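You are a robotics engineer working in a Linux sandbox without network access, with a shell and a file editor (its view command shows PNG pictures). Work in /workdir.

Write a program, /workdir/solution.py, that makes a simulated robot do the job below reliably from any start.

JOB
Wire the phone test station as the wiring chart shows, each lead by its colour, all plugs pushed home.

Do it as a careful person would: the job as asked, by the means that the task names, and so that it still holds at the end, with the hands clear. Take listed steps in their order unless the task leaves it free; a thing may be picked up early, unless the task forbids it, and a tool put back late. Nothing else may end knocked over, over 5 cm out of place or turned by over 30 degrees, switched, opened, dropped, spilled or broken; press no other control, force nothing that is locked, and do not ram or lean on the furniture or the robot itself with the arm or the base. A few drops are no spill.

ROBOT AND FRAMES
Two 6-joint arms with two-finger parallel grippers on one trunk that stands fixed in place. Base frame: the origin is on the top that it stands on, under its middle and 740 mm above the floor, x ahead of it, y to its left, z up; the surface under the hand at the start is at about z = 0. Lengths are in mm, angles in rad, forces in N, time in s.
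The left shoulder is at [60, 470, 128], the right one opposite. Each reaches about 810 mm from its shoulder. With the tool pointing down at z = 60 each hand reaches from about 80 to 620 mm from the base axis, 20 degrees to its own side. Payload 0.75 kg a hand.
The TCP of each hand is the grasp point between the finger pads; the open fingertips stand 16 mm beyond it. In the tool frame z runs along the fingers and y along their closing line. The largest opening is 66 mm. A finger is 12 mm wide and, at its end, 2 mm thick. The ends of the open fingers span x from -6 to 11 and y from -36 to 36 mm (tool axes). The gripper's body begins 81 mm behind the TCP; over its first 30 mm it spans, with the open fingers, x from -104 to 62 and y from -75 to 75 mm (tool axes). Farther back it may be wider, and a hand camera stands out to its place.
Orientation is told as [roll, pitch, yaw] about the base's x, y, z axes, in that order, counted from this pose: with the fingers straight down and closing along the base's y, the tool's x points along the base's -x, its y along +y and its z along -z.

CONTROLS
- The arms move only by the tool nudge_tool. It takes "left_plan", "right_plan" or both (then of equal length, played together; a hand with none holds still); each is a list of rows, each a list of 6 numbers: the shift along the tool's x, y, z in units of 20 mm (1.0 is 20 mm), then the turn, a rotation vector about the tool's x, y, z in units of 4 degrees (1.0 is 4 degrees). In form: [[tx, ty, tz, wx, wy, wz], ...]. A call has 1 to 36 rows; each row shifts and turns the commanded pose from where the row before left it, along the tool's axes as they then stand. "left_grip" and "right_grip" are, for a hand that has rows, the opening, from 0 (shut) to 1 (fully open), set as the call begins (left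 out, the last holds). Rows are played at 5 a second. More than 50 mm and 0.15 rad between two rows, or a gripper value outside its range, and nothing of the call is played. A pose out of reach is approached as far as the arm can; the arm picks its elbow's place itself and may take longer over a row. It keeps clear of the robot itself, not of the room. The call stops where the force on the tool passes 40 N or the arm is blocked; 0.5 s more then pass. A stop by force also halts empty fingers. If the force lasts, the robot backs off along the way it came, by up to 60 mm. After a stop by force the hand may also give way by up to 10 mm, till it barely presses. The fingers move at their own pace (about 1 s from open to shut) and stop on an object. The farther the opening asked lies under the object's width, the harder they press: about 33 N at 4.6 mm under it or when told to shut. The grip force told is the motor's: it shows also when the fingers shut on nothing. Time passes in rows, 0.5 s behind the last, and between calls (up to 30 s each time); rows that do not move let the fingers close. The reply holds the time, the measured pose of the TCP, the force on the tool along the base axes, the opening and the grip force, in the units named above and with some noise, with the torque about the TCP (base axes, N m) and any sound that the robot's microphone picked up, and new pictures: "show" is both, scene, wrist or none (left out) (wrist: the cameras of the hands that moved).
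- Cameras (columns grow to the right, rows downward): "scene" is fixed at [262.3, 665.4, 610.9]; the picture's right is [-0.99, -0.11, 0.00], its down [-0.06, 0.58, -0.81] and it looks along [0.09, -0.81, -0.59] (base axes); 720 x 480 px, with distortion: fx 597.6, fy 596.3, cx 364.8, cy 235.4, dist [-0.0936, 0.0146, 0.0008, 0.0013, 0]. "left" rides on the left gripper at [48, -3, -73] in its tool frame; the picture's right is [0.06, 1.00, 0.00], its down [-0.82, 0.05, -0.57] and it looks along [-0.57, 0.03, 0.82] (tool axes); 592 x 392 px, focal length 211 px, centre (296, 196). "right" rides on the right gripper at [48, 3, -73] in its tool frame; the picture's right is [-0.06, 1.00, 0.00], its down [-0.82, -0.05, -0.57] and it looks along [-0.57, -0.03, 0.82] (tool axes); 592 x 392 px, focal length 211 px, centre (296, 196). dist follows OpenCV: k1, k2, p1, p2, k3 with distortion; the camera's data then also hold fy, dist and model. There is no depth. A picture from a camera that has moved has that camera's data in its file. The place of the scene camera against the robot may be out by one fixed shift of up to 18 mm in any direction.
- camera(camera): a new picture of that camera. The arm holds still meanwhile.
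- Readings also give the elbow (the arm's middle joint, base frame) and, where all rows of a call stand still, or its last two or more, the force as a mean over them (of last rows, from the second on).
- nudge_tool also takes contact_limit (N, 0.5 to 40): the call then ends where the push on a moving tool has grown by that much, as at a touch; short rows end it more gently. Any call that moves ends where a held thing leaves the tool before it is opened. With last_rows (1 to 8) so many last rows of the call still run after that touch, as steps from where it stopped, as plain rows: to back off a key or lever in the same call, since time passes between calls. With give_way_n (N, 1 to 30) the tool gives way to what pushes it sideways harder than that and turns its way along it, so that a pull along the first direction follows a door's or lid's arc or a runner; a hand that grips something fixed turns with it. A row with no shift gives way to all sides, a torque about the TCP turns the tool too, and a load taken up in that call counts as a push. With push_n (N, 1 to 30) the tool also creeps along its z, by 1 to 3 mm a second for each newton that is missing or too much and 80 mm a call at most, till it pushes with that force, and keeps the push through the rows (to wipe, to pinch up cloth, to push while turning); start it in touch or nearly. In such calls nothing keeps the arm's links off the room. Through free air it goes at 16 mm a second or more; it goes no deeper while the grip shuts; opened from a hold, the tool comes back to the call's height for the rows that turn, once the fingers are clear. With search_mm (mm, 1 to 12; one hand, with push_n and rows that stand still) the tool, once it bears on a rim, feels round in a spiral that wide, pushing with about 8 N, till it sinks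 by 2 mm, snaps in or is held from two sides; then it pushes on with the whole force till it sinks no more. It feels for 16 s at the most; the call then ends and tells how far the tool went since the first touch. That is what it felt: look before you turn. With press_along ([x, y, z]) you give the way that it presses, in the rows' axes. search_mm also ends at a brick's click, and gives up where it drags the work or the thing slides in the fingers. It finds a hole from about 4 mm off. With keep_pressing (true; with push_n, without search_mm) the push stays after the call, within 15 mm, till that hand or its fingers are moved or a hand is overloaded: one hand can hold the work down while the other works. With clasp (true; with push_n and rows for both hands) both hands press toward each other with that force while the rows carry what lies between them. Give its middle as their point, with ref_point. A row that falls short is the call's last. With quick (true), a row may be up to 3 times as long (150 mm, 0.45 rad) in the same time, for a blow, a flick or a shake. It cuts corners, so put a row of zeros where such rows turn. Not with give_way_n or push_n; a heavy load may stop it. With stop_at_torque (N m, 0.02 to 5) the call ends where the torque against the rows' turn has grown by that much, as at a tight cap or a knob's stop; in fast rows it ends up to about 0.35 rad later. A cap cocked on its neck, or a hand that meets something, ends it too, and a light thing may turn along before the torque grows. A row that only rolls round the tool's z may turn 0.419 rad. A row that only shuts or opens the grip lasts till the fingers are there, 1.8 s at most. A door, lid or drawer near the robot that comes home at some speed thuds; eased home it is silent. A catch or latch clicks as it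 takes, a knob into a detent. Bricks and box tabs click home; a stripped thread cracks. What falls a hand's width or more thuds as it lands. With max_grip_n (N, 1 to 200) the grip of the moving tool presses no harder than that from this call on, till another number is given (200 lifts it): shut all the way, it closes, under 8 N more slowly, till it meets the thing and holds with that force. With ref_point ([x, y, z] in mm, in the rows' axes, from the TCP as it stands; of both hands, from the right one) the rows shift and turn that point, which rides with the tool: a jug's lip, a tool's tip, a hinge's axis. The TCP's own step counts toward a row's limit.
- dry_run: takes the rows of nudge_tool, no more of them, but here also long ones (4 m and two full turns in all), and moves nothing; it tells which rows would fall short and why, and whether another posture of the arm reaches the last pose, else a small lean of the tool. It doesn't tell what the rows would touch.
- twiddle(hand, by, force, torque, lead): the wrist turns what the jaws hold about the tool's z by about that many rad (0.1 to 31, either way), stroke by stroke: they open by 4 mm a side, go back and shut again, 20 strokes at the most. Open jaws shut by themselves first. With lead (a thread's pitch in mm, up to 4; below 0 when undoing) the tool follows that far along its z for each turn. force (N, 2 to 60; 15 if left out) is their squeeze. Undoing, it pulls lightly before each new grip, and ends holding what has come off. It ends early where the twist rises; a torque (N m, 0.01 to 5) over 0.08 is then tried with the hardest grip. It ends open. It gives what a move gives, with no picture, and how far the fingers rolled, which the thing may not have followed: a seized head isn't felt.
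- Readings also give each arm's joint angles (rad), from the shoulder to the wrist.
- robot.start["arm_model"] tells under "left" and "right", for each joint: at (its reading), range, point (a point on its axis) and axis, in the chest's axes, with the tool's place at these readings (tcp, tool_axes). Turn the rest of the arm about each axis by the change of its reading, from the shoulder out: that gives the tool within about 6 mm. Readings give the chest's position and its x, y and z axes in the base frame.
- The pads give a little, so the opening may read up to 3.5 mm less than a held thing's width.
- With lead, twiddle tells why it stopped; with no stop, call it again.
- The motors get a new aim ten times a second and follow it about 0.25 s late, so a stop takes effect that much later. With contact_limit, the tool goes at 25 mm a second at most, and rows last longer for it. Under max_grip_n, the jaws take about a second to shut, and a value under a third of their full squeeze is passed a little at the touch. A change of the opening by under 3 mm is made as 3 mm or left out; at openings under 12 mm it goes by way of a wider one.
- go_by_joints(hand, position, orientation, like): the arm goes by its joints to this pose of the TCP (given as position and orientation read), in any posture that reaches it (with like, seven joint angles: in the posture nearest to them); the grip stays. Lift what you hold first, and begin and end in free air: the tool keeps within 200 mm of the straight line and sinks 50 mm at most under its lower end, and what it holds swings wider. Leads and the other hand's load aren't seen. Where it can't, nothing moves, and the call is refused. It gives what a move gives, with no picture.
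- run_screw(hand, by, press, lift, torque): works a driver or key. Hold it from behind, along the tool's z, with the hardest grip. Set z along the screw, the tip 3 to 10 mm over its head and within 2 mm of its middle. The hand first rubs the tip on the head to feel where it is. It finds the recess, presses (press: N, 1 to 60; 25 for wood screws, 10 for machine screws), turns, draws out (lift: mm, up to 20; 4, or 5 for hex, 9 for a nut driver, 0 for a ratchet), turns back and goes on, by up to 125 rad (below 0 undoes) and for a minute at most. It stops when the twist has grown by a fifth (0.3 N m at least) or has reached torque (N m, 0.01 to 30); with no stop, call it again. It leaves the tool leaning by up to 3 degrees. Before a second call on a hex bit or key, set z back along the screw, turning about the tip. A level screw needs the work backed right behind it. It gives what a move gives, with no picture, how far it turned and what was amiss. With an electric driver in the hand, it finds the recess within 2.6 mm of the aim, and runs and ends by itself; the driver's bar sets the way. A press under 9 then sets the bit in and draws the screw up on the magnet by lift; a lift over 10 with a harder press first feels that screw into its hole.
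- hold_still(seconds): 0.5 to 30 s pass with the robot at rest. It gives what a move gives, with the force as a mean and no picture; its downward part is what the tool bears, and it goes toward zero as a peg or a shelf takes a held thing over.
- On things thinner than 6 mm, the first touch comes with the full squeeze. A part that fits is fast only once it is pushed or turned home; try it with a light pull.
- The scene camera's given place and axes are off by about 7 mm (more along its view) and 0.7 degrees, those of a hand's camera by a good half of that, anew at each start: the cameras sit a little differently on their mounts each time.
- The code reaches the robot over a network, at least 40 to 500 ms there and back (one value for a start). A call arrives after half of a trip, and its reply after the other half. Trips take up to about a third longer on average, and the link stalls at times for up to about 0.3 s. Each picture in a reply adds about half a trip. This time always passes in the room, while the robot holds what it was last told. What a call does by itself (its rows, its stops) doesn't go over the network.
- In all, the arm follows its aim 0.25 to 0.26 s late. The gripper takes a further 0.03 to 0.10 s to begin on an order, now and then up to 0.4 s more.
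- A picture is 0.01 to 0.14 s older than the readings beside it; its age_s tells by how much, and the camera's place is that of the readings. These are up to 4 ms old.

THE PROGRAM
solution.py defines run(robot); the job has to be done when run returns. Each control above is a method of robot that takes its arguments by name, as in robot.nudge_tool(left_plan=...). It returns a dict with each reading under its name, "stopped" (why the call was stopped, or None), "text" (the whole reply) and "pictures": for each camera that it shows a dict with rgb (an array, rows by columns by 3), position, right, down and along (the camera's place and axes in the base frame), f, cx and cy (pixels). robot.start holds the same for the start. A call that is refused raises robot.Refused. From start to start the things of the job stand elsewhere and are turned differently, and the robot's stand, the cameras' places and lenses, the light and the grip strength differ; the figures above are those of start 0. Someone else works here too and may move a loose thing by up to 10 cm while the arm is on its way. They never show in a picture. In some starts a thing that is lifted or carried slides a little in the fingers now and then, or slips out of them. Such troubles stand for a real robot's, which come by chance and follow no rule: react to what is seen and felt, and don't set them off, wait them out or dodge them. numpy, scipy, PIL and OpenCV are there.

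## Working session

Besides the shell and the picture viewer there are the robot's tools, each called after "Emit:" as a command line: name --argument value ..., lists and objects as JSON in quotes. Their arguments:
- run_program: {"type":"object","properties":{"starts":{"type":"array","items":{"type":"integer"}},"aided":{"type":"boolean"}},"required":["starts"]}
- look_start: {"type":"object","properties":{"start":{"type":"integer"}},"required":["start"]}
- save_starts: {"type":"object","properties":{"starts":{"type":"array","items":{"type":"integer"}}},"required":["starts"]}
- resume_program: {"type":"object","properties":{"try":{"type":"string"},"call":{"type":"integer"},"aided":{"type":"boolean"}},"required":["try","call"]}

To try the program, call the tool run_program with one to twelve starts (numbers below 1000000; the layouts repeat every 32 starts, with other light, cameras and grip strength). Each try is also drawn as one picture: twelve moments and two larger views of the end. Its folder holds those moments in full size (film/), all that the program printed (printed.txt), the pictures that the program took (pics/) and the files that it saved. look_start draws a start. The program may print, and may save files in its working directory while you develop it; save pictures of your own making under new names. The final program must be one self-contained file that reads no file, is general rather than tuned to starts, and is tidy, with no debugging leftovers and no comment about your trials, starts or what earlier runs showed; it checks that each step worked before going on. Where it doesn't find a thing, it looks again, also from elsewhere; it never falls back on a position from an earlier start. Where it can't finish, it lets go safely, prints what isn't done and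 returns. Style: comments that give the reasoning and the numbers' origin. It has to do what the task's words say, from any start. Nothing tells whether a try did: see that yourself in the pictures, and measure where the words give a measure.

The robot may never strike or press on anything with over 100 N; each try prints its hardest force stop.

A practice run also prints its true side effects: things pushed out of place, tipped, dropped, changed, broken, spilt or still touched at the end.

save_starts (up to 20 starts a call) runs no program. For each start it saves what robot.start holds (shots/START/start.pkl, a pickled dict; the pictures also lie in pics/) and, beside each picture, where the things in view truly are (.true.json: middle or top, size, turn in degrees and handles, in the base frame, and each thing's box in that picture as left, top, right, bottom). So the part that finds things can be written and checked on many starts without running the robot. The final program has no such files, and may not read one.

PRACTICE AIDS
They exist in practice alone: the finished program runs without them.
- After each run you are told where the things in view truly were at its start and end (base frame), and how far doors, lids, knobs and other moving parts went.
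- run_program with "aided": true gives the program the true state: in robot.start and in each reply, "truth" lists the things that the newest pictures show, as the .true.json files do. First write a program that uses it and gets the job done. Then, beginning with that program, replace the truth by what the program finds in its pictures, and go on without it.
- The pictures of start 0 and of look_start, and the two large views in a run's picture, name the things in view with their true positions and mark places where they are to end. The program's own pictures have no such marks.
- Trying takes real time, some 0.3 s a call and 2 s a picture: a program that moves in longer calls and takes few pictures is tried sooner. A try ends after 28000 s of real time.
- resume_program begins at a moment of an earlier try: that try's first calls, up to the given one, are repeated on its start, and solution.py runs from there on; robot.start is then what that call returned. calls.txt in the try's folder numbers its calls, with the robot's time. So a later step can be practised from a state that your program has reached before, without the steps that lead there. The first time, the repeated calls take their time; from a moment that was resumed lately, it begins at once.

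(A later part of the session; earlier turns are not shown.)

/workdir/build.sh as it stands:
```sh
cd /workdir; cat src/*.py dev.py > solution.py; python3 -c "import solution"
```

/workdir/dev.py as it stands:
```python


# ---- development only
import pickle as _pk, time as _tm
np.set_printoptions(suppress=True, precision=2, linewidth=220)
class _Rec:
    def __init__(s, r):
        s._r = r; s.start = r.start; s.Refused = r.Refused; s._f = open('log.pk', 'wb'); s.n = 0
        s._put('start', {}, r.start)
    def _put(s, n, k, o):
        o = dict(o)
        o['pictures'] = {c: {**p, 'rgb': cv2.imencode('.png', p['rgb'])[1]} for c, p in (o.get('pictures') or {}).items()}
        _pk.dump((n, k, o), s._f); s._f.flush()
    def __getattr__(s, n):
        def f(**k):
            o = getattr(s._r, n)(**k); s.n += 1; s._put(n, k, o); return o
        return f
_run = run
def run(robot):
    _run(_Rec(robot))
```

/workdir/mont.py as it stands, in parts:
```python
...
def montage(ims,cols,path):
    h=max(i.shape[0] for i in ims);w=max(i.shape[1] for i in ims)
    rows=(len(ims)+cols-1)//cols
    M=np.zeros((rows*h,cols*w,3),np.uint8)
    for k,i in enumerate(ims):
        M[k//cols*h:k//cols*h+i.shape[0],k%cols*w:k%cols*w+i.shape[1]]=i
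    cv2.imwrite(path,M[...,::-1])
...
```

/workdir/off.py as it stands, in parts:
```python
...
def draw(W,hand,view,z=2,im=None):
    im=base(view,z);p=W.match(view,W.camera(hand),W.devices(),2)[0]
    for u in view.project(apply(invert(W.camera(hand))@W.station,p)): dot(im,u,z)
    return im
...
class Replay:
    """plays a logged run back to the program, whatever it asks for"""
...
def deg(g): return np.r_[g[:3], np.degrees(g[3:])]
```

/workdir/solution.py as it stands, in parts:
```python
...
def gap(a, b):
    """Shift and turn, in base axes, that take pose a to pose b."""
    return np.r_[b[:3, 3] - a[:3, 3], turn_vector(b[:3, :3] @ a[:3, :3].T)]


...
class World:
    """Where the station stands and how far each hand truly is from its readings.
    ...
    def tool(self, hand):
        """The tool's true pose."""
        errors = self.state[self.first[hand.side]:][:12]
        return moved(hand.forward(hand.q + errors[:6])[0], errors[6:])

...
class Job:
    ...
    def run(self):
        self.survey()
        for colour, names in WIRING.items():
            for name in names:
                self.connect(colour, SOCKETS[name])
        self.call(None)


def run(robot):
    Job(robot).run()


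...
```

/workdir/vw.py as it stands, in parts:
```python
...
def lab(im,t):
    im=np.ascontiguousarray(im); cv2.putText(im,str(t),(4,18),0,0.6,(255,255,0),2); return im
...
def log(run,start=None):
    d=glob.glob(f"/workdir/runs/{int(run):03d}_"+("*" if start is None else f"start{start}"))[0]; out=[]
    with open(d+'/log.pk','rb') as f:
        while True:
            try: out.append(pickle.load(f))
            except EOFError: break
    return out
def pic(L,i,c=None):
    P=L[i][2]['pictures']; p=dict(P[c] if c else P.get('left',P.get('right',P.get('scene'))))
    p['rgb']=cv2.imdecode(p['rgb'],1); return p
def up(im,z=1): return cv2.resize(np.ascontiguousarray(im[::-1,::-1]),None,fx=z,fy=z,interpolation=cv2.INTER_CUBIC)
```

Emit:
run_program --starts '[2]' --aided true

```text
start 2: the program crashed; ended at 151 s after 63 calls; force stops 0; side effects: st red lead wide is still touched; st blue lead is still touched; picture: runs/012_start2/film.png
truly, at the start (base frame, mm): yellow test lead middle [181.0, 147.0, 2.0]; wide yellow plug middle [302.0, 162.0, 5.0], turned -100.0 degrees; narrow yellow plug middle [288.0, 93.0, 4.0], turned -100.0 degrees; black test lead middle [168.0, 281.0, 2.0]; wide black plug middle [288.0, 299.0, 5.0], turned -98.0 degrees; narrow black plug middle [277.0, 230.0, 4.0], turned -98.0 degrees; red test lead middle [129.0, -288.0, 2.0]; wide red plug middle [203.0, -192.0, 5.0], turned -55.0 degrees; narrow red plug middle [243.0, -250.0, 4.0], turned -55.0 degrees; blue test lead middle [185.0, -17.0, 2.0]; wide blue plug middle [297.0, 31.0, 5.0], turned -84.0 degrees; narrow blue plug middle [303.0, -39.0, 4.0], turned -84.0 degrees; wiring chart middle [540.0, -53.0, 162.0], turned -96.0 degrees; yellow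 cloth middle [282.0, 623.0, 25.0], its own corners [[323.0, 511.0, 3.0], [307.0, 619.0, 11.0], [169.0, 698.0, 3.0], [367.0, 687.0, 3.0]], 27% lying open
truly, at the end (base frame, mm): yellow test lead middle [225.0, 233.0, 24.0]; wide yellow plug middle [330.0, 198.0, 41.0], turned -90.0 degrees; narrow yellow plug middle [329.0, 285.0, 40.0], turned -90.0 degrees; black test lead middle [168.0, 281.0, 2.0]; wide black plug middle [288.0, 299.0, 5.0], turned -98.0 degrees; narrow black plug middle [277.0, 230.0, 4.0], turned -98.0 degrees; red test lead middle [133.0, -291.0, 2.0]; wide red plug middle [219.0, -209.0, 5.0], turned -58.0 degrees; narrow red plug middle [243.0, -250.0, 4.0], turned -55.0 degrees; blue test lead middle [233.0, -229.0, 19.0]; wide blue plug middle [330.0, -264.0, 39.0], turned -92.0 degrees; narrow blue plug middle [329.0, -189.0, 39.0], turned -89.0 degrees; yellow cloth middle [282.0, 623.0, 25.0], its own corners [[323.0, 511.0, 3.0], [307.0, 619.0, 11.0], [169.0, 698.0, 3.0], [367.0, 687.0, 3.0]], 27% lying open; wiring chart middle [540.0, -53.0, 162.0], turned -96.0 degrees
rom two sides
32 blue charger POWER [297.  37.   4.] 6.0 0.76 right 0.5 None
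   close 34 1.0 1.0 [ 1.34  0.26 -0.91] 3.3611835803530243 [-1.26  1.81  0.31]
   down [-2.21  3.01  1.59] 1.605838742156223
   held 38 0.92 0.42 [ 0.11 -0.2   0.14  0.09  3.68  0.03] 15.7
   socket 0.97 (np.int64(38), 44) [ 0.01 -0.51 -0.11]
   held 39 0.92 0.42 [-1.15  0.02  0.13 -0.15  0.19  0.01] 15.7
   socket 0.79 (np.int64(48), 56) [ 0.   -0.12  0.36]
   nose [-5.24  2.56  0.08]
   nose [-3.82  2.4   0.12]
   push 42 [-0.5   0.37 -0.69 -0.27  2.88  0.95] snap [6.3, 0.3, 1.1] stopped in row 3 (right hand): it sank and bears again, or is held from two side
44 blue meter IN [306. -34.   4.] 7.0 0.87 right 0.5 None
46 blue meter IN [267. -90.   4.] 61.0 0.75 right 0.5 None
   close 48 1.0 1.0 [-0.75 -0.31  0.67] 4.624074194195363 [-0.13  1.12  0.22]
   down [ 2.1  -1.82  0.16] 0.15594884008279308
   held 51 1.0 0.4 [-0.8  -0.11  1.89  0.02 -0.07  0.04] 11.3
   socket 0.81 (np.int64(62), 73) None
   held 52 1.0 0.4 [-2.13  0.12  1.06  0.02  0.08 -0.05] 11.3
   socket 0.65 (np.int64(77), 83) None
   nose [-5.28  0.16  0.35]
   nose [-5.35  1.89 -0.78]
   push 55 [-5.54  0.29  2.74  0.15  2.24  1.46] snap [6.9, -2.2, 3.9] stopped in row 3 (right hand): it sank and bears again, or is held from two side
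57 red meter OUT [ 204. -188.    4.] 37.0 0.68 right 0.5 None
58 red meter OUT [ 220. -204.    4.] 31.0 0.54 right 0.5 None
   close 60 0.79 1.0 [ 1.09  0.9  -2.36] 1.9686762535864064 [-0.96  1.57  0.03]
   down [4.33 2.71 1.5 ] 1.946520061247842
Traceback (most recent call last):
  File "solution.py", line 1119, in run
    _run(_Rec(robot))
    ~~~~^^^^^^^^^^^^^
  File "solution.py", line 1099, in run
    Job(robot).run()
    ~~~~~~~~~~~~~~^^
  File "solution.py", line 1094, in run
    self.connect(colour, SOCKETS[name])
    ~~~~~~~~~~~~^^^^^^^^^^^^^^^^^^^^^^^
  File "solution.py", line 1082, in connect
    held = self.pick(hand, plug, lean)
  File "solution.py", line 1017, in pick
    self.check_grip(hand, plug.kind)
    ~~~~~~~~~~~~~~~^^^^^^^^^^^^^^^^^
  File "solution.py", line 1023, in check_grip
    raise Setback(f"the fingers are {hand.opening} mm apart, which isn't the plug's width")
<run_path>.Setback: the fingers are 18.3 mm apart, which isn't the plug's width
```

```bash
cd /workdir && head -34 runs/012_start2/printed.txt | cut -c1-150; cat > t2.py <<'E'
from off import *
L=log(12)
montage([lab(up(pic(L,i)['rgb'],1.3),i) for i in (45,46,51,52,57,58,60) if L[i][2]['pictures']]+[cv2.imread(sorted(glob.glob('runs/012_start2/film/*'))[-1])[:510,:770,::-1]],2,'view/a.png')
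E
python3 t2.py; ls runs/012_start2/film
```

```text
6 yellow computer READER [298. 166.   5.] -9.0 0.86 left 0.5 None
   close 8 1.0 1.0 [ 1.18 -1.15 -0.79] 3.448179787983611 [0.23 0.49 0.08]
   down [1.28 0.08 1.48] 1.4754195502621457
   held 11 1.0 0.5 [-0.93 -0.    0.73 -0.04  1.91  0.08] 15.7
   socket 0.77 (np.int64(41), 43) [-0.   -0.37  0.19]
   held 12 1.0 0.5 [ 0.72 -0.02 -0.43 -0.02 -0.49  0.04] 15.7
   socket 0.6 (np.int64(60), 63) None
   nose [-5.79 -0.2  -0.03]
   nose [-1.98 -0.15  0.52]
   push 15 [ 1.23 -0.77 -0.54  0.36  2.77 -0.8 ] snap [7.1, 0.2, 0.3] stopped in row 3 (left hand): it sank and bears again, or is held from two sides
17 yellow battery reader LINK [287.  96.   4.] -9.0 0.92 left 0.5 None
   close 19 1.0 1.0 [ 0.12 -0.22  0.04] 4.150889952354507 [0.57 0.71 0.16]
   down [-0.93  0.05 -0.56] -0.5634868055135449
   held 22 1.0 0.4 [-0.24  0.01  0.48 -0.01  0.97  0.02] 11.3
   socket 0.93 (np.int64(33), 40) [ 0.   -1.49  0.55]
   held 23 1.0 0.4 [ 1.1   0.01 -0.76 -0.    1.32  0.04] 11.3
   socket 0.86 (np.int64(41), 49) None
   nose [-5.62  0.49  0.58]
   nose [-2.84 -0.09  0.68]
   push 26 [-0.89 -0.14  0.35  0.3   2.62 -0.45] snap [6.0, 0.5, 0.8] stopped in row 3 (left hand): it sank and bears again, or is held from two sides
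32 blue charger POWER [297.  37.   4.] 6.0 0.76 right 0.5 None
   close 34 1.0 1.0 [ 1.34  0.26 -0.91] 3.3611835803530243 [-1.26  1.81  0.31]
   down [-2.21  3.01  1.59] 1.605838742156223
   held 38 0.92 0.42 [ 0.11 -0.2   0.14  0.09  3.68  0.03] 15.7
   socket 0.97 (np.int64(38), 44) [ 0.01 -0.51 -0.11]
   held 39 0.92 0.42 [-1.15  0.02  0.13 -0.15  0.19  0.01] 15.7
   socket 0.79 (np.int64(48), 56) [ 0.   -0.12  0.36]
   nose [-5.24  2.56  0.08]
   nose [-3.82  2.4   0.12]
   push 42 [-0.5   0.37 -0.69 -0.27  2.88  0.95] snap [6.3, 0.3, 1.1] stopped in row 3 (right hand): it sank and bears again, or is held from two side
44 blue meter IN [306. -34.   4.] 7.0 0.87 right 0.5 None
46 blue meter IN [267. -90.   4.] 61.0 0.75 right 0.5 None
   close 48 1.0 1.0 [-0.75 -0.31  0.67] 4.624074194195363 [-0.13  1.12  0.22]
   down [ 2.1  -1.82  0.16] 0.15594884008279308
00_0s.png
01_13s.png
02_26s.png
03_39s.png
04_52s.png
05_68s.png
06_79s.png
07_96s.png
08_108s.png
09_116s.png
10_140s.png
11_151s.png
```

View /workdir/view/a.png

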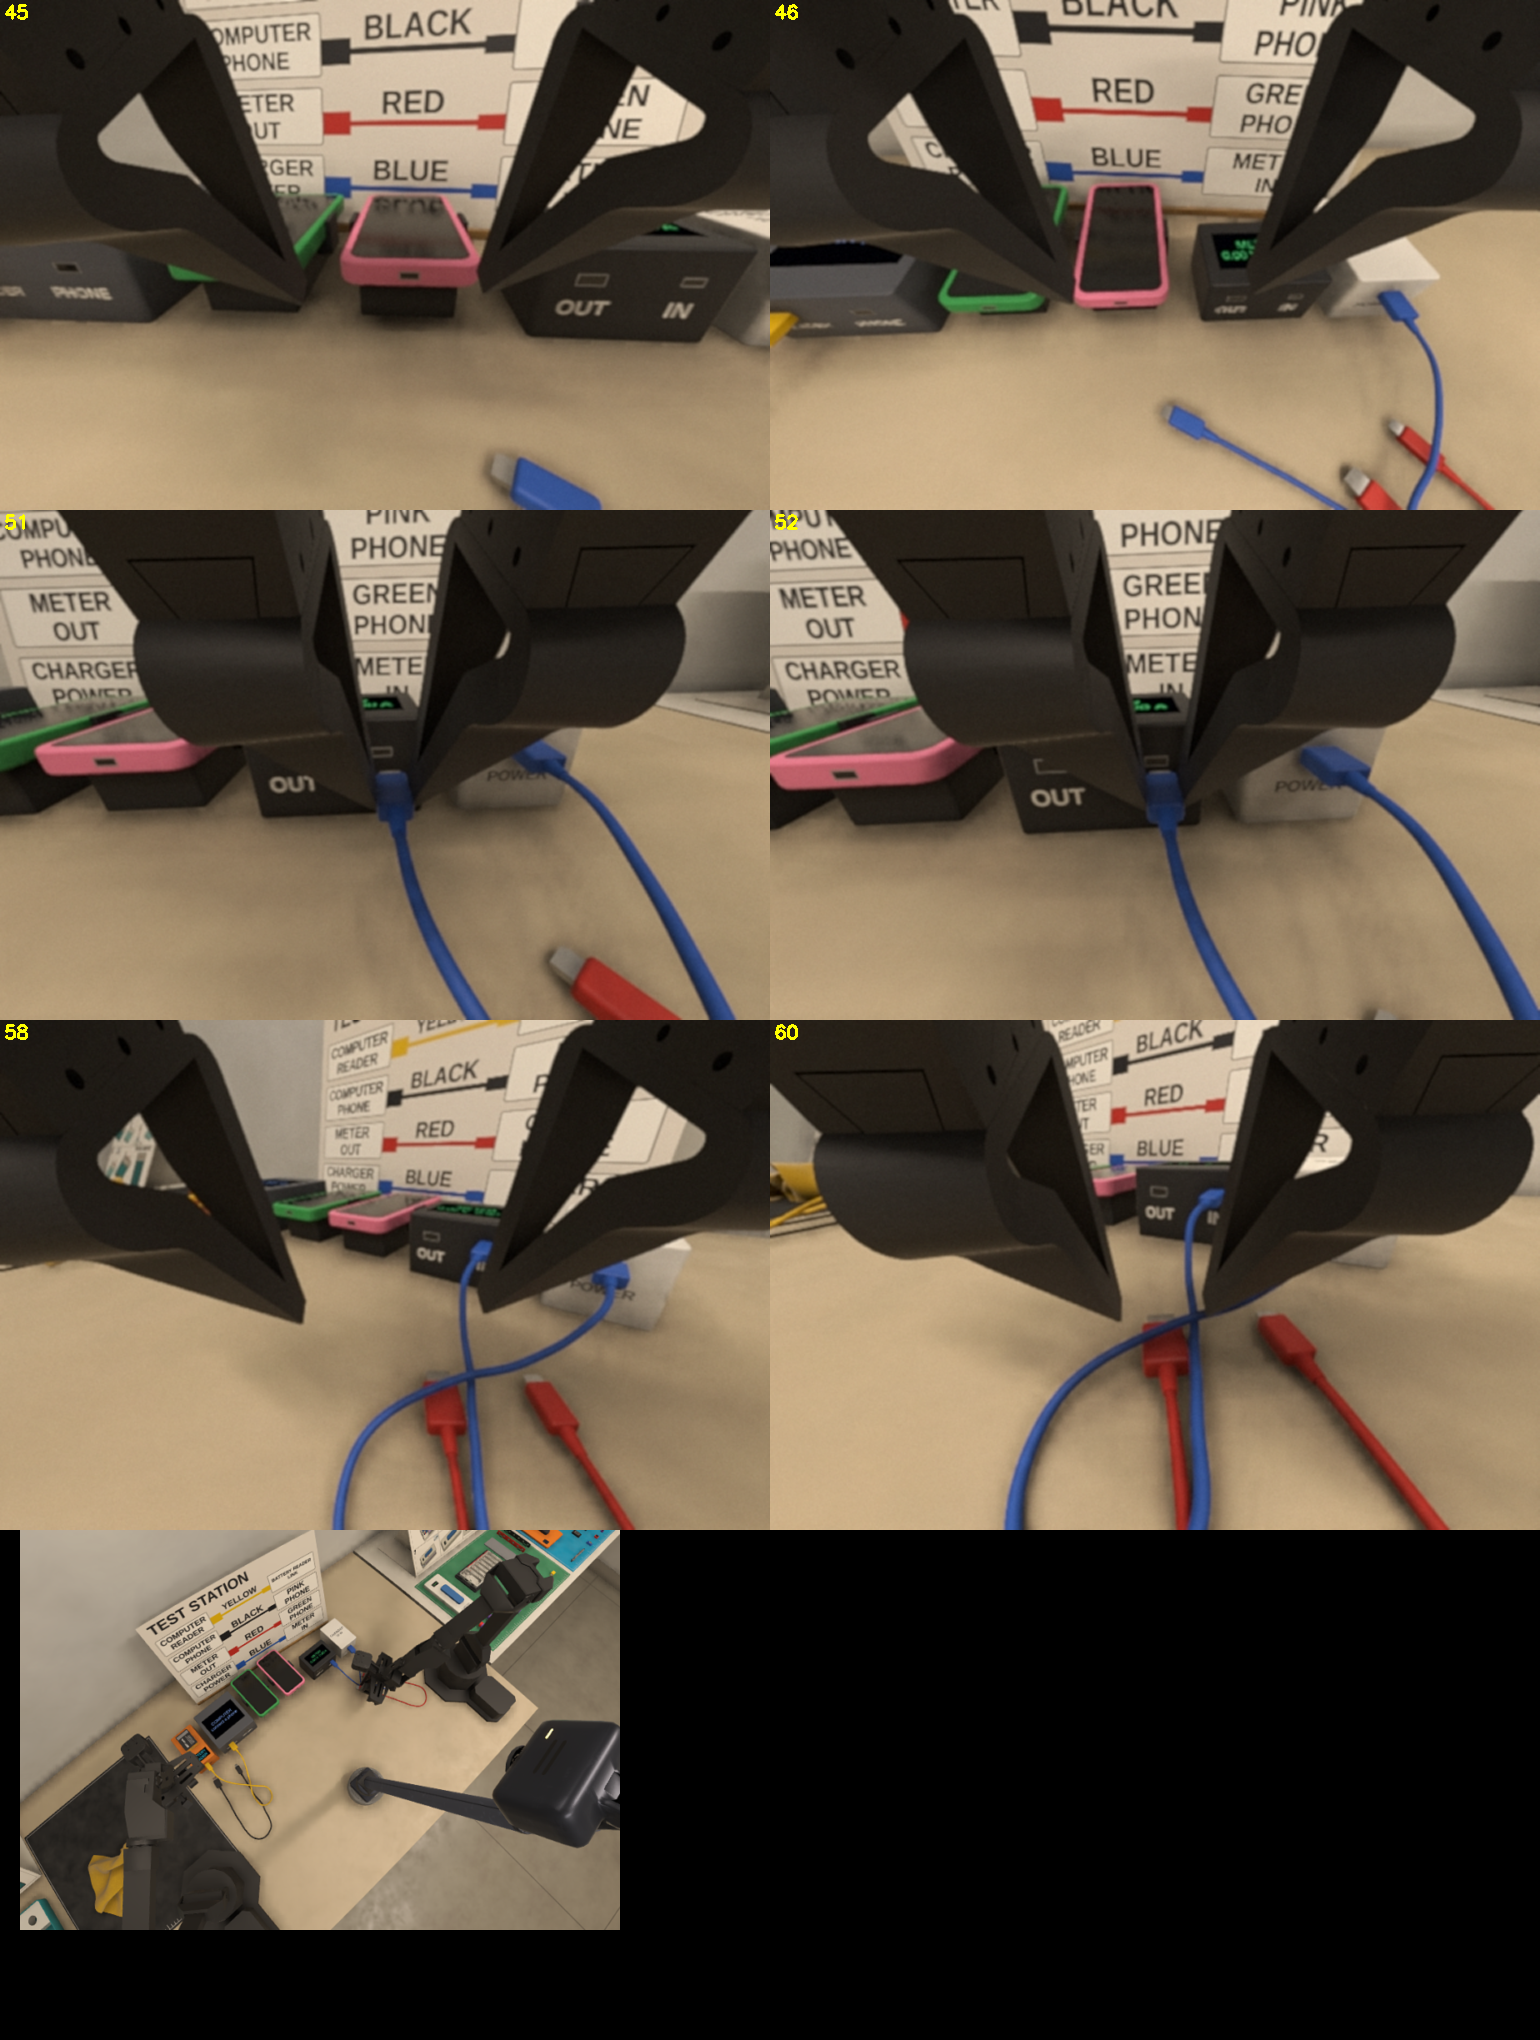

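```bash
cd /workdir
cat > t2.py <<'E'
from off import *
import off
off.note=lambda *a:0
ims=[]
ob=World.observe
def o2(W,H,v,*a,**k):
    p=W.tool(H);r=ob(W,H,v,*a,**k);s=W.state;f=W.first[H.side]
    print(R.n,r,int(W.fit[0]),W.fit[1],s[:2],np.degrees(s[f:f+6]),deg(s[f+6:][:6]),'jump',deg(gap(p,W.tool(H))))
    if R.n in (39,48,51,52): ims.append(up(draw(W,H,v,2.6)[200:750]))
    return r
World.observe=o2
R=Replay(log(12));J=Job(R)
try: J.run()
except Exception as e: print(repr(e))
montage(ims,1,'view/a.png')
E
python3 t2.py
```

```text
2 True 402 486 [348.12   9.49] [ 0.   -0.27 -0.23  4.09 -0.25  0.68] [ 0.02 -0.    0.74  0.08  0.28  0.01] jump [-11.67   4.67  -2.82   2.19   4.01  -0.02]
5 True 386 439 [339.06  14.09] [-0.3  -0.29  0.12  0.48  0.37 -0.79] [ 0.52  1.74 -0.45 -0.25  0.07 -0.2 ] jump [ 0.28  4.62 -0.28  0.18  0.6  -0.44]
6 True 187 227 [338.92  14.48] [-0.18 -0.29  0.3   0.37  0.37 -0.22] [ 0.39  1.81 -0.75 -0.1   0.21 -0.04] jump [-0.63  0.71 -1.2   0.3   0.1   0.58]
7 True 119 133 [339.31  14.37] [-0.14 -0.31  0.37  0.21  0.19 -0.27] [-0.03  1.01  0.16  0.1   0.44 -0.05] jump [-0.47 -1.16  0.89  0.18  0.12 -0.27]
8 True 37 39 [339.71  14.27] [-0.1  -0.35  0.44  0.08  0.11 -0.26] [-0.78  0.81  0.55 -0.19  0.24 -0.08] jump [-0.94 -0.33  0.48 -0.3  -0.27 -0.19]
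11 True 41 43 [339.39  14.39] [-0.09 -0.38  0.49  0.13  0.19 -0.19] [-0.2   1.77  0.13 -0.13  0.29  0.05] jump [ 0.34  1.45 -0.49  0.09  0.09  0.25]
12 True 60 63 [339.36  14.3 ] [-0.1  -0.37  0.49  0.13  0.17 -0.2 ] [ 0.    1.81  0.13 -0.14  0.33 -0.03] jump [ 0.21 -0.03 -0.07 -0.01  0.05 -0.09]
18 True 155 196 [339.32  14.51] [-0.07 -0.37  0.48  0.19  0.26 -0.13] [-0.33  1.54  0.13  0.05  0.42  0.06] jump [-0.63 -0.13 -0.07  0.21  0.14  0.19]
19 True 32 53 [339.29  14.29] [-0.08 -0.33  0.44  0.2   0.21 -0.13] [ 0.02  1.47 -0.42 -0.04  0.5   0.06] jump [ 0.48 -0.33 -0.61 -0.14  0.09  0.01]
22 True 33 40 [339.25  14.2 ] [-0.06 -0.24  0.36  0.21  0.25 -0.1 ] [ 0.38  0.96  1.22 -0.09  0.82  0.01] jump [ 0.53 -0.82  1.56 -0.02  0.34 -0.03]
23 True 41 49 [339.44  13.48] [-0.08 -0.2   0.37  0.18  0.17 -0.14] [ 0.13  2.06  1.67 -0.29  1.08 -0.1 ] jump [-0.21  0.99  0.24 -0.2   0.26 -0.18]
30 True 173 189 [341.76  14.67] [-0.54 -0.7  -0.04  4.93 -1.52 -3.04] [-0.44 -0.73 -0.74  0.52  0.2   0.07] jump [ 1.64  3.01 -0.23  0.67  0.13  0.07]
31 True 48 51 [342.72  15.25] [-0.68 -0.68 -0.05  4.9  -1.63 -3.3 ] [-0.65 -0.77 -0.48  0.48  0.13  0.15] jump [ 0.5  -0.12  0.23 -0.   -0.15  0.2 ]
32 True 182 198 [342.95  15.71] [-0.82 -0.56 -0.1   4.93 -1.75 -3.38] [ 0.28 -0.82 -1.01  0.42  0.15  0.07] jump [ 1.91  0.04 -0.98 -0.02  0.01 -0.12]
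33 True 160 194 [342.82  15.93] [-0.86 -0.68 -0.    5.   -1.91 -3.43] [ 0.47 -1.24  0.12  0.29  0.45  0.33] jump [ 0.34 -0.33  1.64  0.02  0.34  0.32]
34 True 58 71 [342.92  15.96] [-0.85 -0.69  0.03  4.98 -1.97 -3.44] [ 0.21 -0.98  0.29  0.16  0.66  0.31] jump [-0.3   0.37  0.17 -0.09  0.19  0.03]
38 True 38 44 [343.23  16.13] [-0.89 -0.71  0.05  5.01 -2.04 -3.46] [-0.31 -0.76  0.01  0.22  0.18  0.17] jump [-0.49  0.24 -0.28  0.12 -0.47 -0.14]
39 True 48 56 [343.12  15.93] [-0.88 -0.72  0.01  5.03 -1.97 -3.46] [-0.21 -0.33 -0.55  0.18  0.01  0.1 ] jump [ 0.18  0.39 -0.38 -0.05 -0.18 -0.13]
45 True 134 177 [343.02  15.82] [-0.93 -0.74  0.01  5.12 -1.95 -3.52] [ 0.22 -0.25  0.06 -0.02  0.39  0.11] jump [ 0.56 -0.16  0.65 -0.21  0.44 -0.02]
46 True 198 224 [343.16  16.06] [-0.92 -0.72  0.02  5.05 -2.03 -3.55] [ 0.2  -0.51 -1.27  0.06  0.13  0.13] jump [ 0.27 -0.12 -1.52  0.09 -0.33  0.07]
47 True 139 211 [343.37  16.13] [-0.86 -0.73  0.07  4.96 -2.03 -3.46] [-1.35 -0.51  0.3   0.02  0.46  0.34] jump [-2.   -0.07  1.34 -0.09  0.32  0.24]
48 True 55 74 [343.56  16.25] [-0.85 -0.71  0.07  4.93 -2.06 -3.47] [-1.98 -0.48  0.1   0.19  0.32  0.25] jump [-0.66  0.11 -0.27  0.18 -0.17 -0.04]
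51 True 62 73 [343.38  15.88] [-0.86 -0.7   0.01  4.94 -1.92 -3.41] [-0.49  0.35  0.32  0.12  0.3  -0.34] jump [ 1.71  0.64  0.47 -0.11 -0.05 -0.73]
52 True 77 83 [343.47  16.03] [-0.86 -0.67 -0.04  4.91 -1.9  -3.42] [-0.2  -0.03 -0.19  0.03  0.2  -0.27] jump [ 0.52 -0.26 -0.48 -0.11 -0.12  0.08]
58 True 142 233 [343.69  15.81] [-0.89 -0.65 -0.06  4.87 -1.89 -3.47] [-0.2   1.39 -2.07  0.3  -0.21 -0.26] jump [ 0.22  1.49 -1.79  0.24 -0.47  0.05]
59 True 131 214 [343.77  15.75] [-0.89 -0.65 -0.07  4.88 -1.89 -3.47] [-0.56  1.83 -1.81  0.28 -0.18 -0.29] jump [-0.35  0.47  0.27 -0.02  0.03 -0.03]
60 True 31 52 [343.85  15.78] [-0.89 -0.64 -0.07  4.85 -1.93 -3.47] [-0.62  2.11 -1.54  0.12 -0.01 -0.29] jump [-0.09  0.39  0.24 -0.13  0.17  0.04]
Setback("the fingers are 18.3 mm apart, which isn't the plug's width")
```

View /workdir/view/a.png

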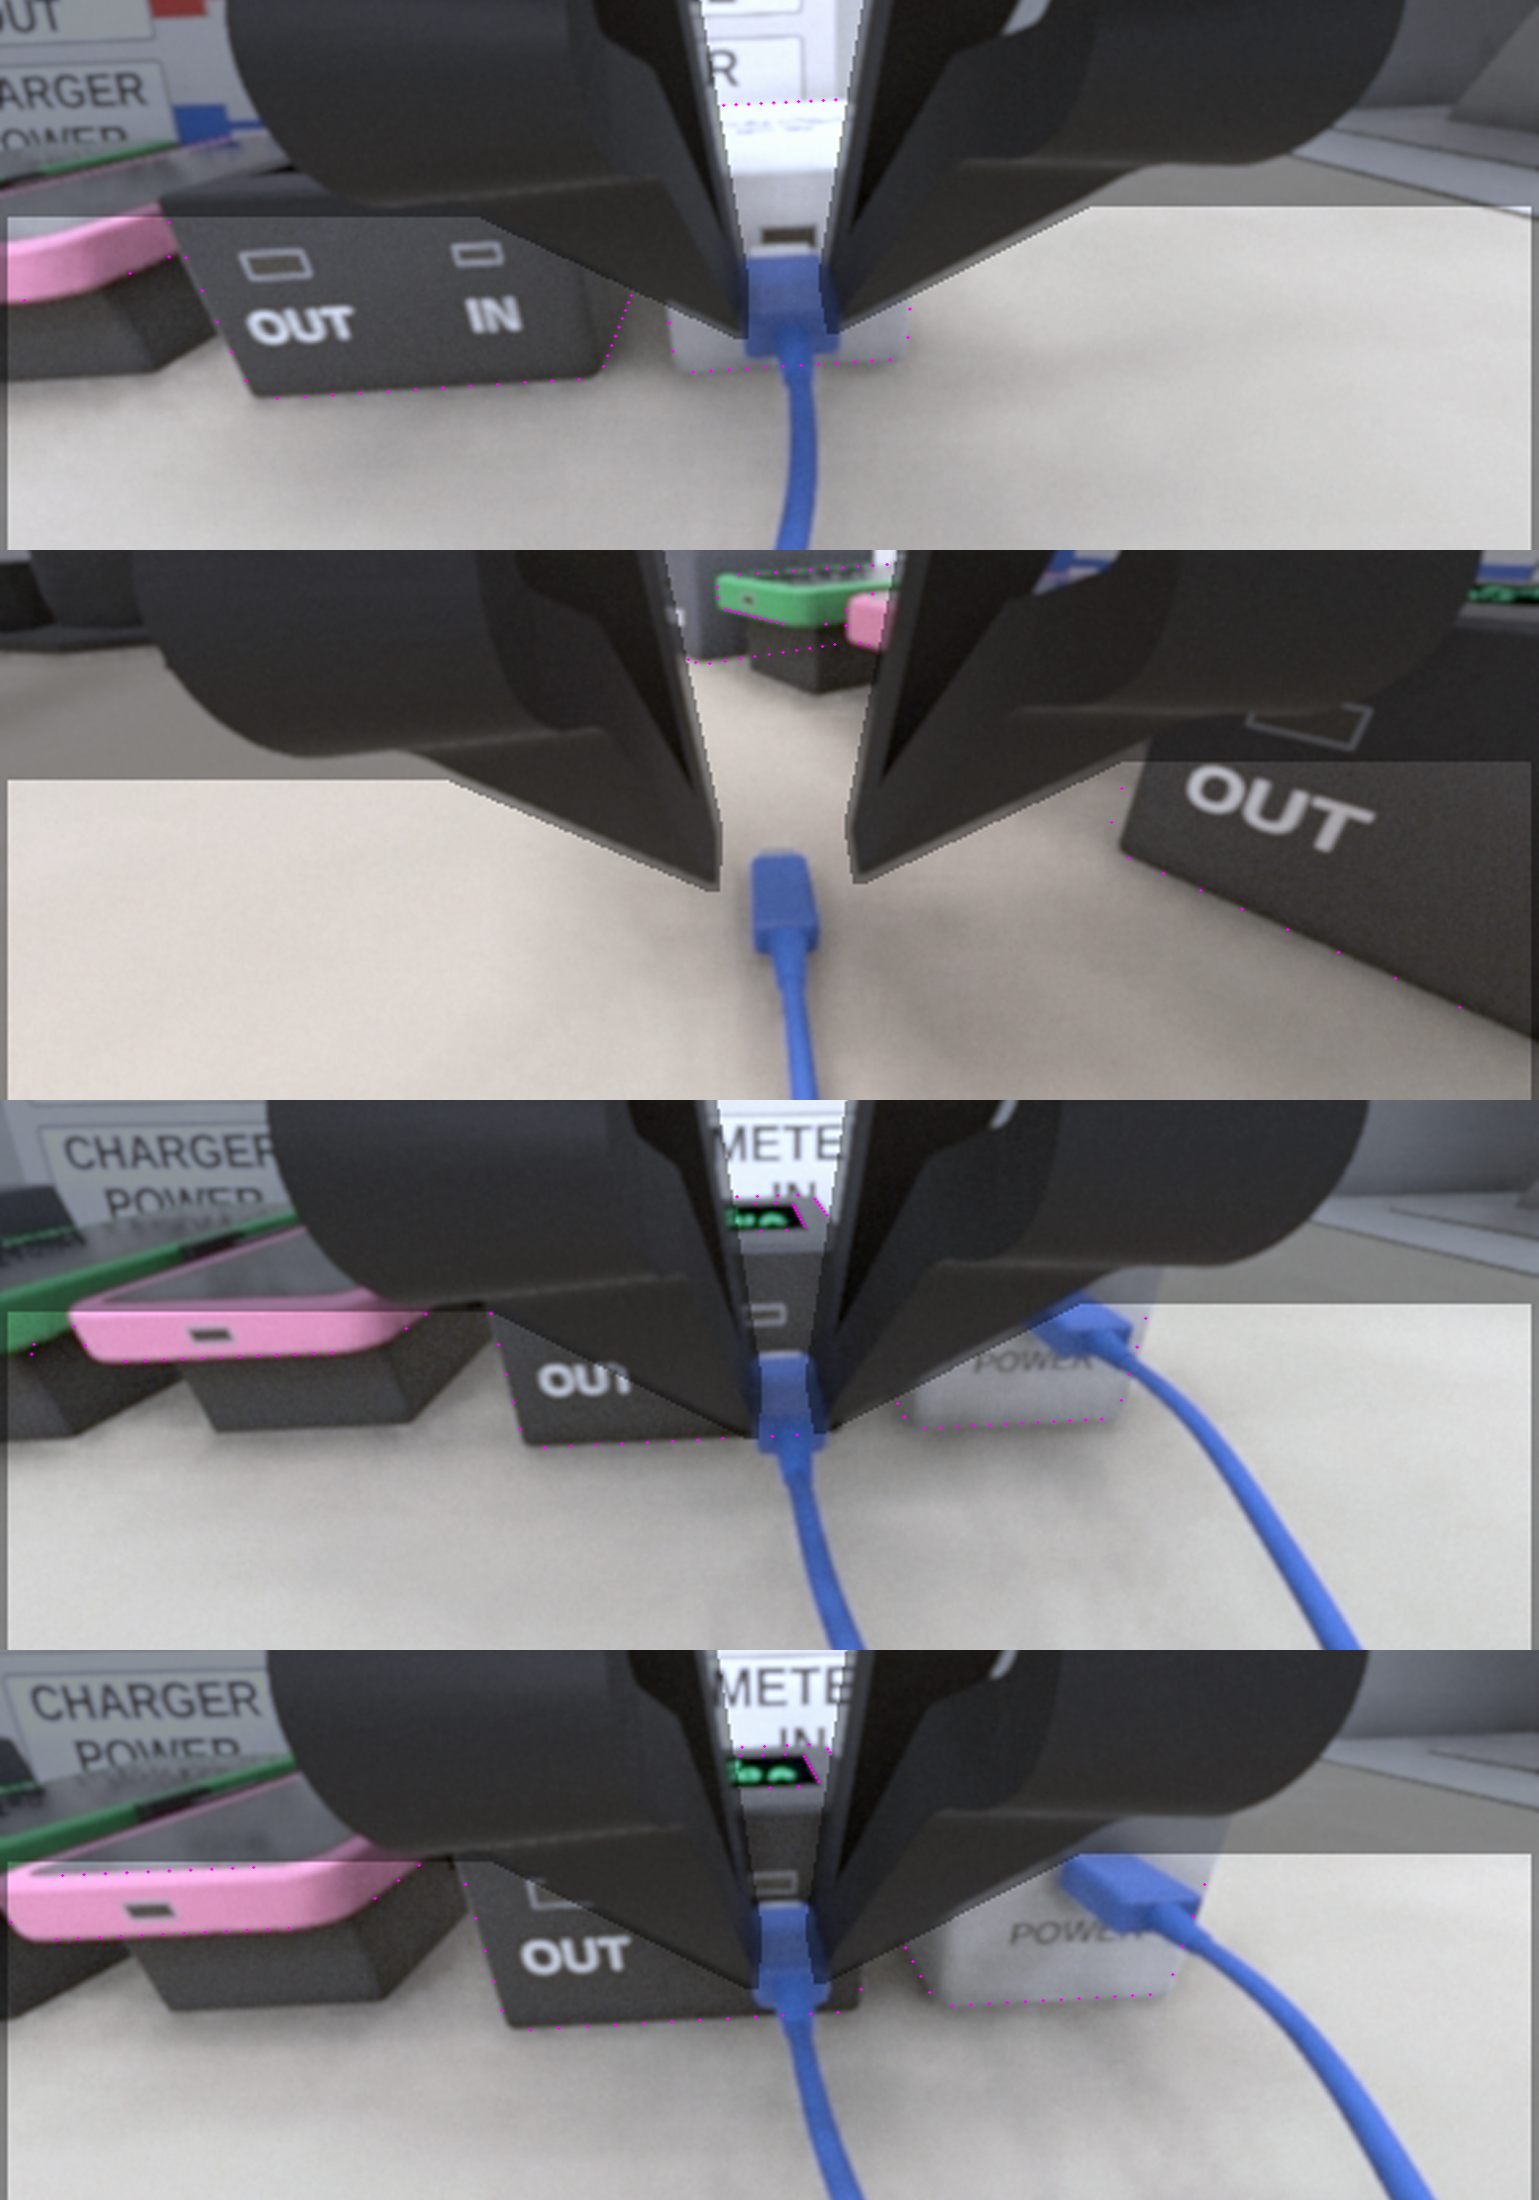

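```bash
cd /workdir; ls; wc -l src/*.py; cat src/a_arm.py
```

```text
__pycache__
ba.pk
ba.py
build.sh
camerr.py
dev.py
devx.py
fing.py
front9.st
kin.py
lagfit.py
meas.py
mont.py
off.py
pics
runs
shots
solution.py
src
start0
t1.py
t2.py
tr.py
view
vw.py
x1.py
x2.py
x3.py
x4.py
x5.py
x6.py
xlib.py
  170 src/a_arm.py
  174 src/b_shapes.py
   87 src/c_hand.py
  149 src/d_world.py
  139 src/e_plugs.py
   55 src/f_sockets.py
  321 src/g_job.py
    4 src/z_main.py
 1099 total
import cv2
import numpy as np
from scipy.spatial.transform import Rotation

# ---------------------------------------------------------------- geometry

FINGERS_DOWN = np.diag([-1.0, 1.0, -1.0])   # the tool's axes at orientation [0, 0, 0]


def turn(vector):
    return cv2.Rodrigues(np.asarray(vector, float))[0]


def turn_vector(matrix):
    return Rotation.from_matrix(matrix).as_rotvec()


def about_z(angle):
    return turn([0, 0, angle])


def tool_axes(heading, lean):
    """Fingers that close level, across `heading`, and point `lean` rad ahead of straight down."""
    return about_z(heading) @ turn([0, -lean, 0]) @ FINGERS_DOWN


def frame(axes, origin):
    pose = np.eye(4)
    pose[:3, :3], pose[:3, 3] = axes, origin
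    return pose


def invert(pose):
    return frame(pose[:3, :3].T, -pose[:3, :3].T @ pose[:3, 3])


def apply(pose, points):
    return np.asarray(points, float) @ pose[:3, :3].T + pose[:3, 3]


def shifted(pose, shift):
    return frame(pose[:3, :3], pose[:3, 3] + shift)


def gap(a, b):
    """Shift and turn, in base axes, that take pose a to pose b."""
    return np.r_[b[:3, 3] - a[:3, 3], turn_vector(b[:3, :3] @ a[:3, :3].T)]


def moved(pose, step):
    return frame(turn(step[3:]) @ pose[:3, :3], pose[:3, 3] + step[:3])


# ---------------------------------------------------------------- arms

class Arm:
    """One arm, moved in the frame of its own readings.

    Each joint is a soft spring with dry friction: it stops a nearly fixed angle short of its
    aim. So every aim is put that far beyond the goal, joint by joint, and the angles are
    learnt from where the joints come to rest.
    """

    JOINTS = [0, 1, 3, 4, 5, 6]     # the third of the seven listed joints is fixed

    def __init__(self, robot, side):
        self.robot, self.side = robot, side
        model = robot.start["arm_model"][side]
        chest = np.array(robot.start["chest position"])
        self.q0 = np.array(model["at"])[self.JOINTS]
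        self.limits = np.array(model["range"])[self.JOINTS]
        self.points = np.array(model["point"])[self.JOINTS] + chest
        self.axes = np.array(model["axis"])[self.JOINTS]
        self.axes /= np.linalg.norm(self.axes, axis=1)[:, None]
        self.tool0 = frame(Rotation.from_matrix(np.transpose(model["tool_axes"])).as_matrix(),
                           np.array(model["tcp"]) + chest)
        self.lag = np.outer([-1, 1], [0.005, 0.009, 0.009, 0.012, 0.004, 0.010])
        self.read(robot.start)
        self.aim = self.pose

    def read(self, reply):
        self.reply = reply
        axes = Rotation.from_euler("xyz", reply[self.side + "_orientation"]).as_matrix()
        self.pose = frame(axes @ FINGERS_DOWN, reply[self.side + "_position"])
        # The pose is told more finely than the joint angles, so these are worked out from it.
        told = np.array(reply[self.side + "_joint angles"])[self.JOINTS]
        self.q = self.inverse(self.pose, told)
        if self.q is None:
            self.q = told
        self.opening = reply[self.side + "_gripper_width"]
        self.force = np.array(reply[self.side + "_contact_force"])

    def forward(self, q):
        """The tool's pose and its Jacobian (shift, turn) at joint angles q."""
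        link = np.eye(4)
        axes, points = np.empty((6, 3)), np.empty((6, 3))
        for j in range(6):
            axes[j], points[j] = link[:3, :3] @ self.axes[j], apply(link, self.points[j])
            spin = turn(self.axes[j] * (q[j] - self.q0[j]))
            link = link @ frame(spin, self.points[j] - spin @ self.points[j])
        tool = link @ self.tool0
        return tool, np.vstack([np.cross(axes, tool[:3, 3] - points).T, axes.T])

    def inverse(self, pose, q):
        """Joint angles near q for this pose, or None where it is out of reach."""
        q = np.array(q, float)
        for _ in range(40):
            tool, jacobian = self.forward(q)
            step = np.linalg.lstsq(jacobian, gap(tool, pose), rcond=None)[0]
            size = np.abs(step).max()
            q += step * min(1.0, 0.3 / max(size, 1e-9))
            if size < 1e-5:
                return q
        return None

    def rows(self, poses):
        """nudge_tool rows that lead the aim through these poses."""
        rows = []
        for pose in poses:
            step = invert(self.aim) @ pose
            shift, spin = step[:3, 3], turn_vector(step[:3, :3])
            parts = int(max(np.linalg.norm(shift) / 49, np.linalg.norm(spin) / 0.147)) + 1
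            for k in range(parts):
                rows.append([float(v) for v in np.r_[turn(-spin * k / parts) @ shift / 20,
                                                     np.degrees(spin) / 4] / parts])
            self.aim = pose
        return rows

    def plan(self, goals, pace):
        """Aims for straight lines through the goals, each joint's lag made up for."""
        aims, pose, q, way = [], self.pose, self.q, np.zeros(6)
        for goal in goals:
            step = gap(pose, goal)
            count = int(max(np.linalg.norm(step[:3]) / pace, np.linalg.norm(step[3:]) / 0.1)) + 1
            for k in range(1, count + 1):
                ahead = self.inverse(moved(pose, step * k / count), q)
                way = np.where(np.abs(ahead - q) > 0.0006, np.sign(ahead - q), way)
                q = ahead
                lead = self.lag.mean(0) + way * (self.lag[1] - self.lag[0]) / 2
                aims.append(self.forward(q + lead)[0])
            pose = goal
        return aims, q + lead, way

    def play(self, aims, grip=None, **options):
        rows = self.rows(aims)
        if grip is not None:
            options[self.side + "_grip"] = min(1.0, grip / 66.0)
        for first in range(0, len(rows), 36):
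            last = first + 36 >= len(rows)
            given = options if last else {k: v for k, v in options.items() if k != "show"}
            self.read(self.robot.nudge_tool(**{self.side + "_plan": rows[first:first + 36]}, **given))
            if self.reply["stopped"]:
                self.aim = self.pose
                break
        return self.reply

    def move(self, *goals, pace=30.0, free=True, **options):
        """Goes through the goals. Where nothing is in the way, the lags are learnt."""
        before = self.q
        aims, q_aim, way = self.plan(goals, pace)
        self.play(aims + aims[-1:], **options)
        if free and not self.reply["stopped"]:
            if np.abs(q_aim - self.q).max() > 0.06:
                # The robot has cut a row short, and aims where the arm now is.
                self.aim = self.forward(self.q + self.lag.mean(0) + way * (self.lag[1] - self.lag[0]) / 2)[0]
                return self.reply
            for j in np.flatnonzero((self.q - before) * way > 0.002):
                side = int(way[j] > 0)
                self.lag[side, j] += 0.5 * (q_aim[j] - self.q[j] - self.lag[side, j])
        return self.reply
```

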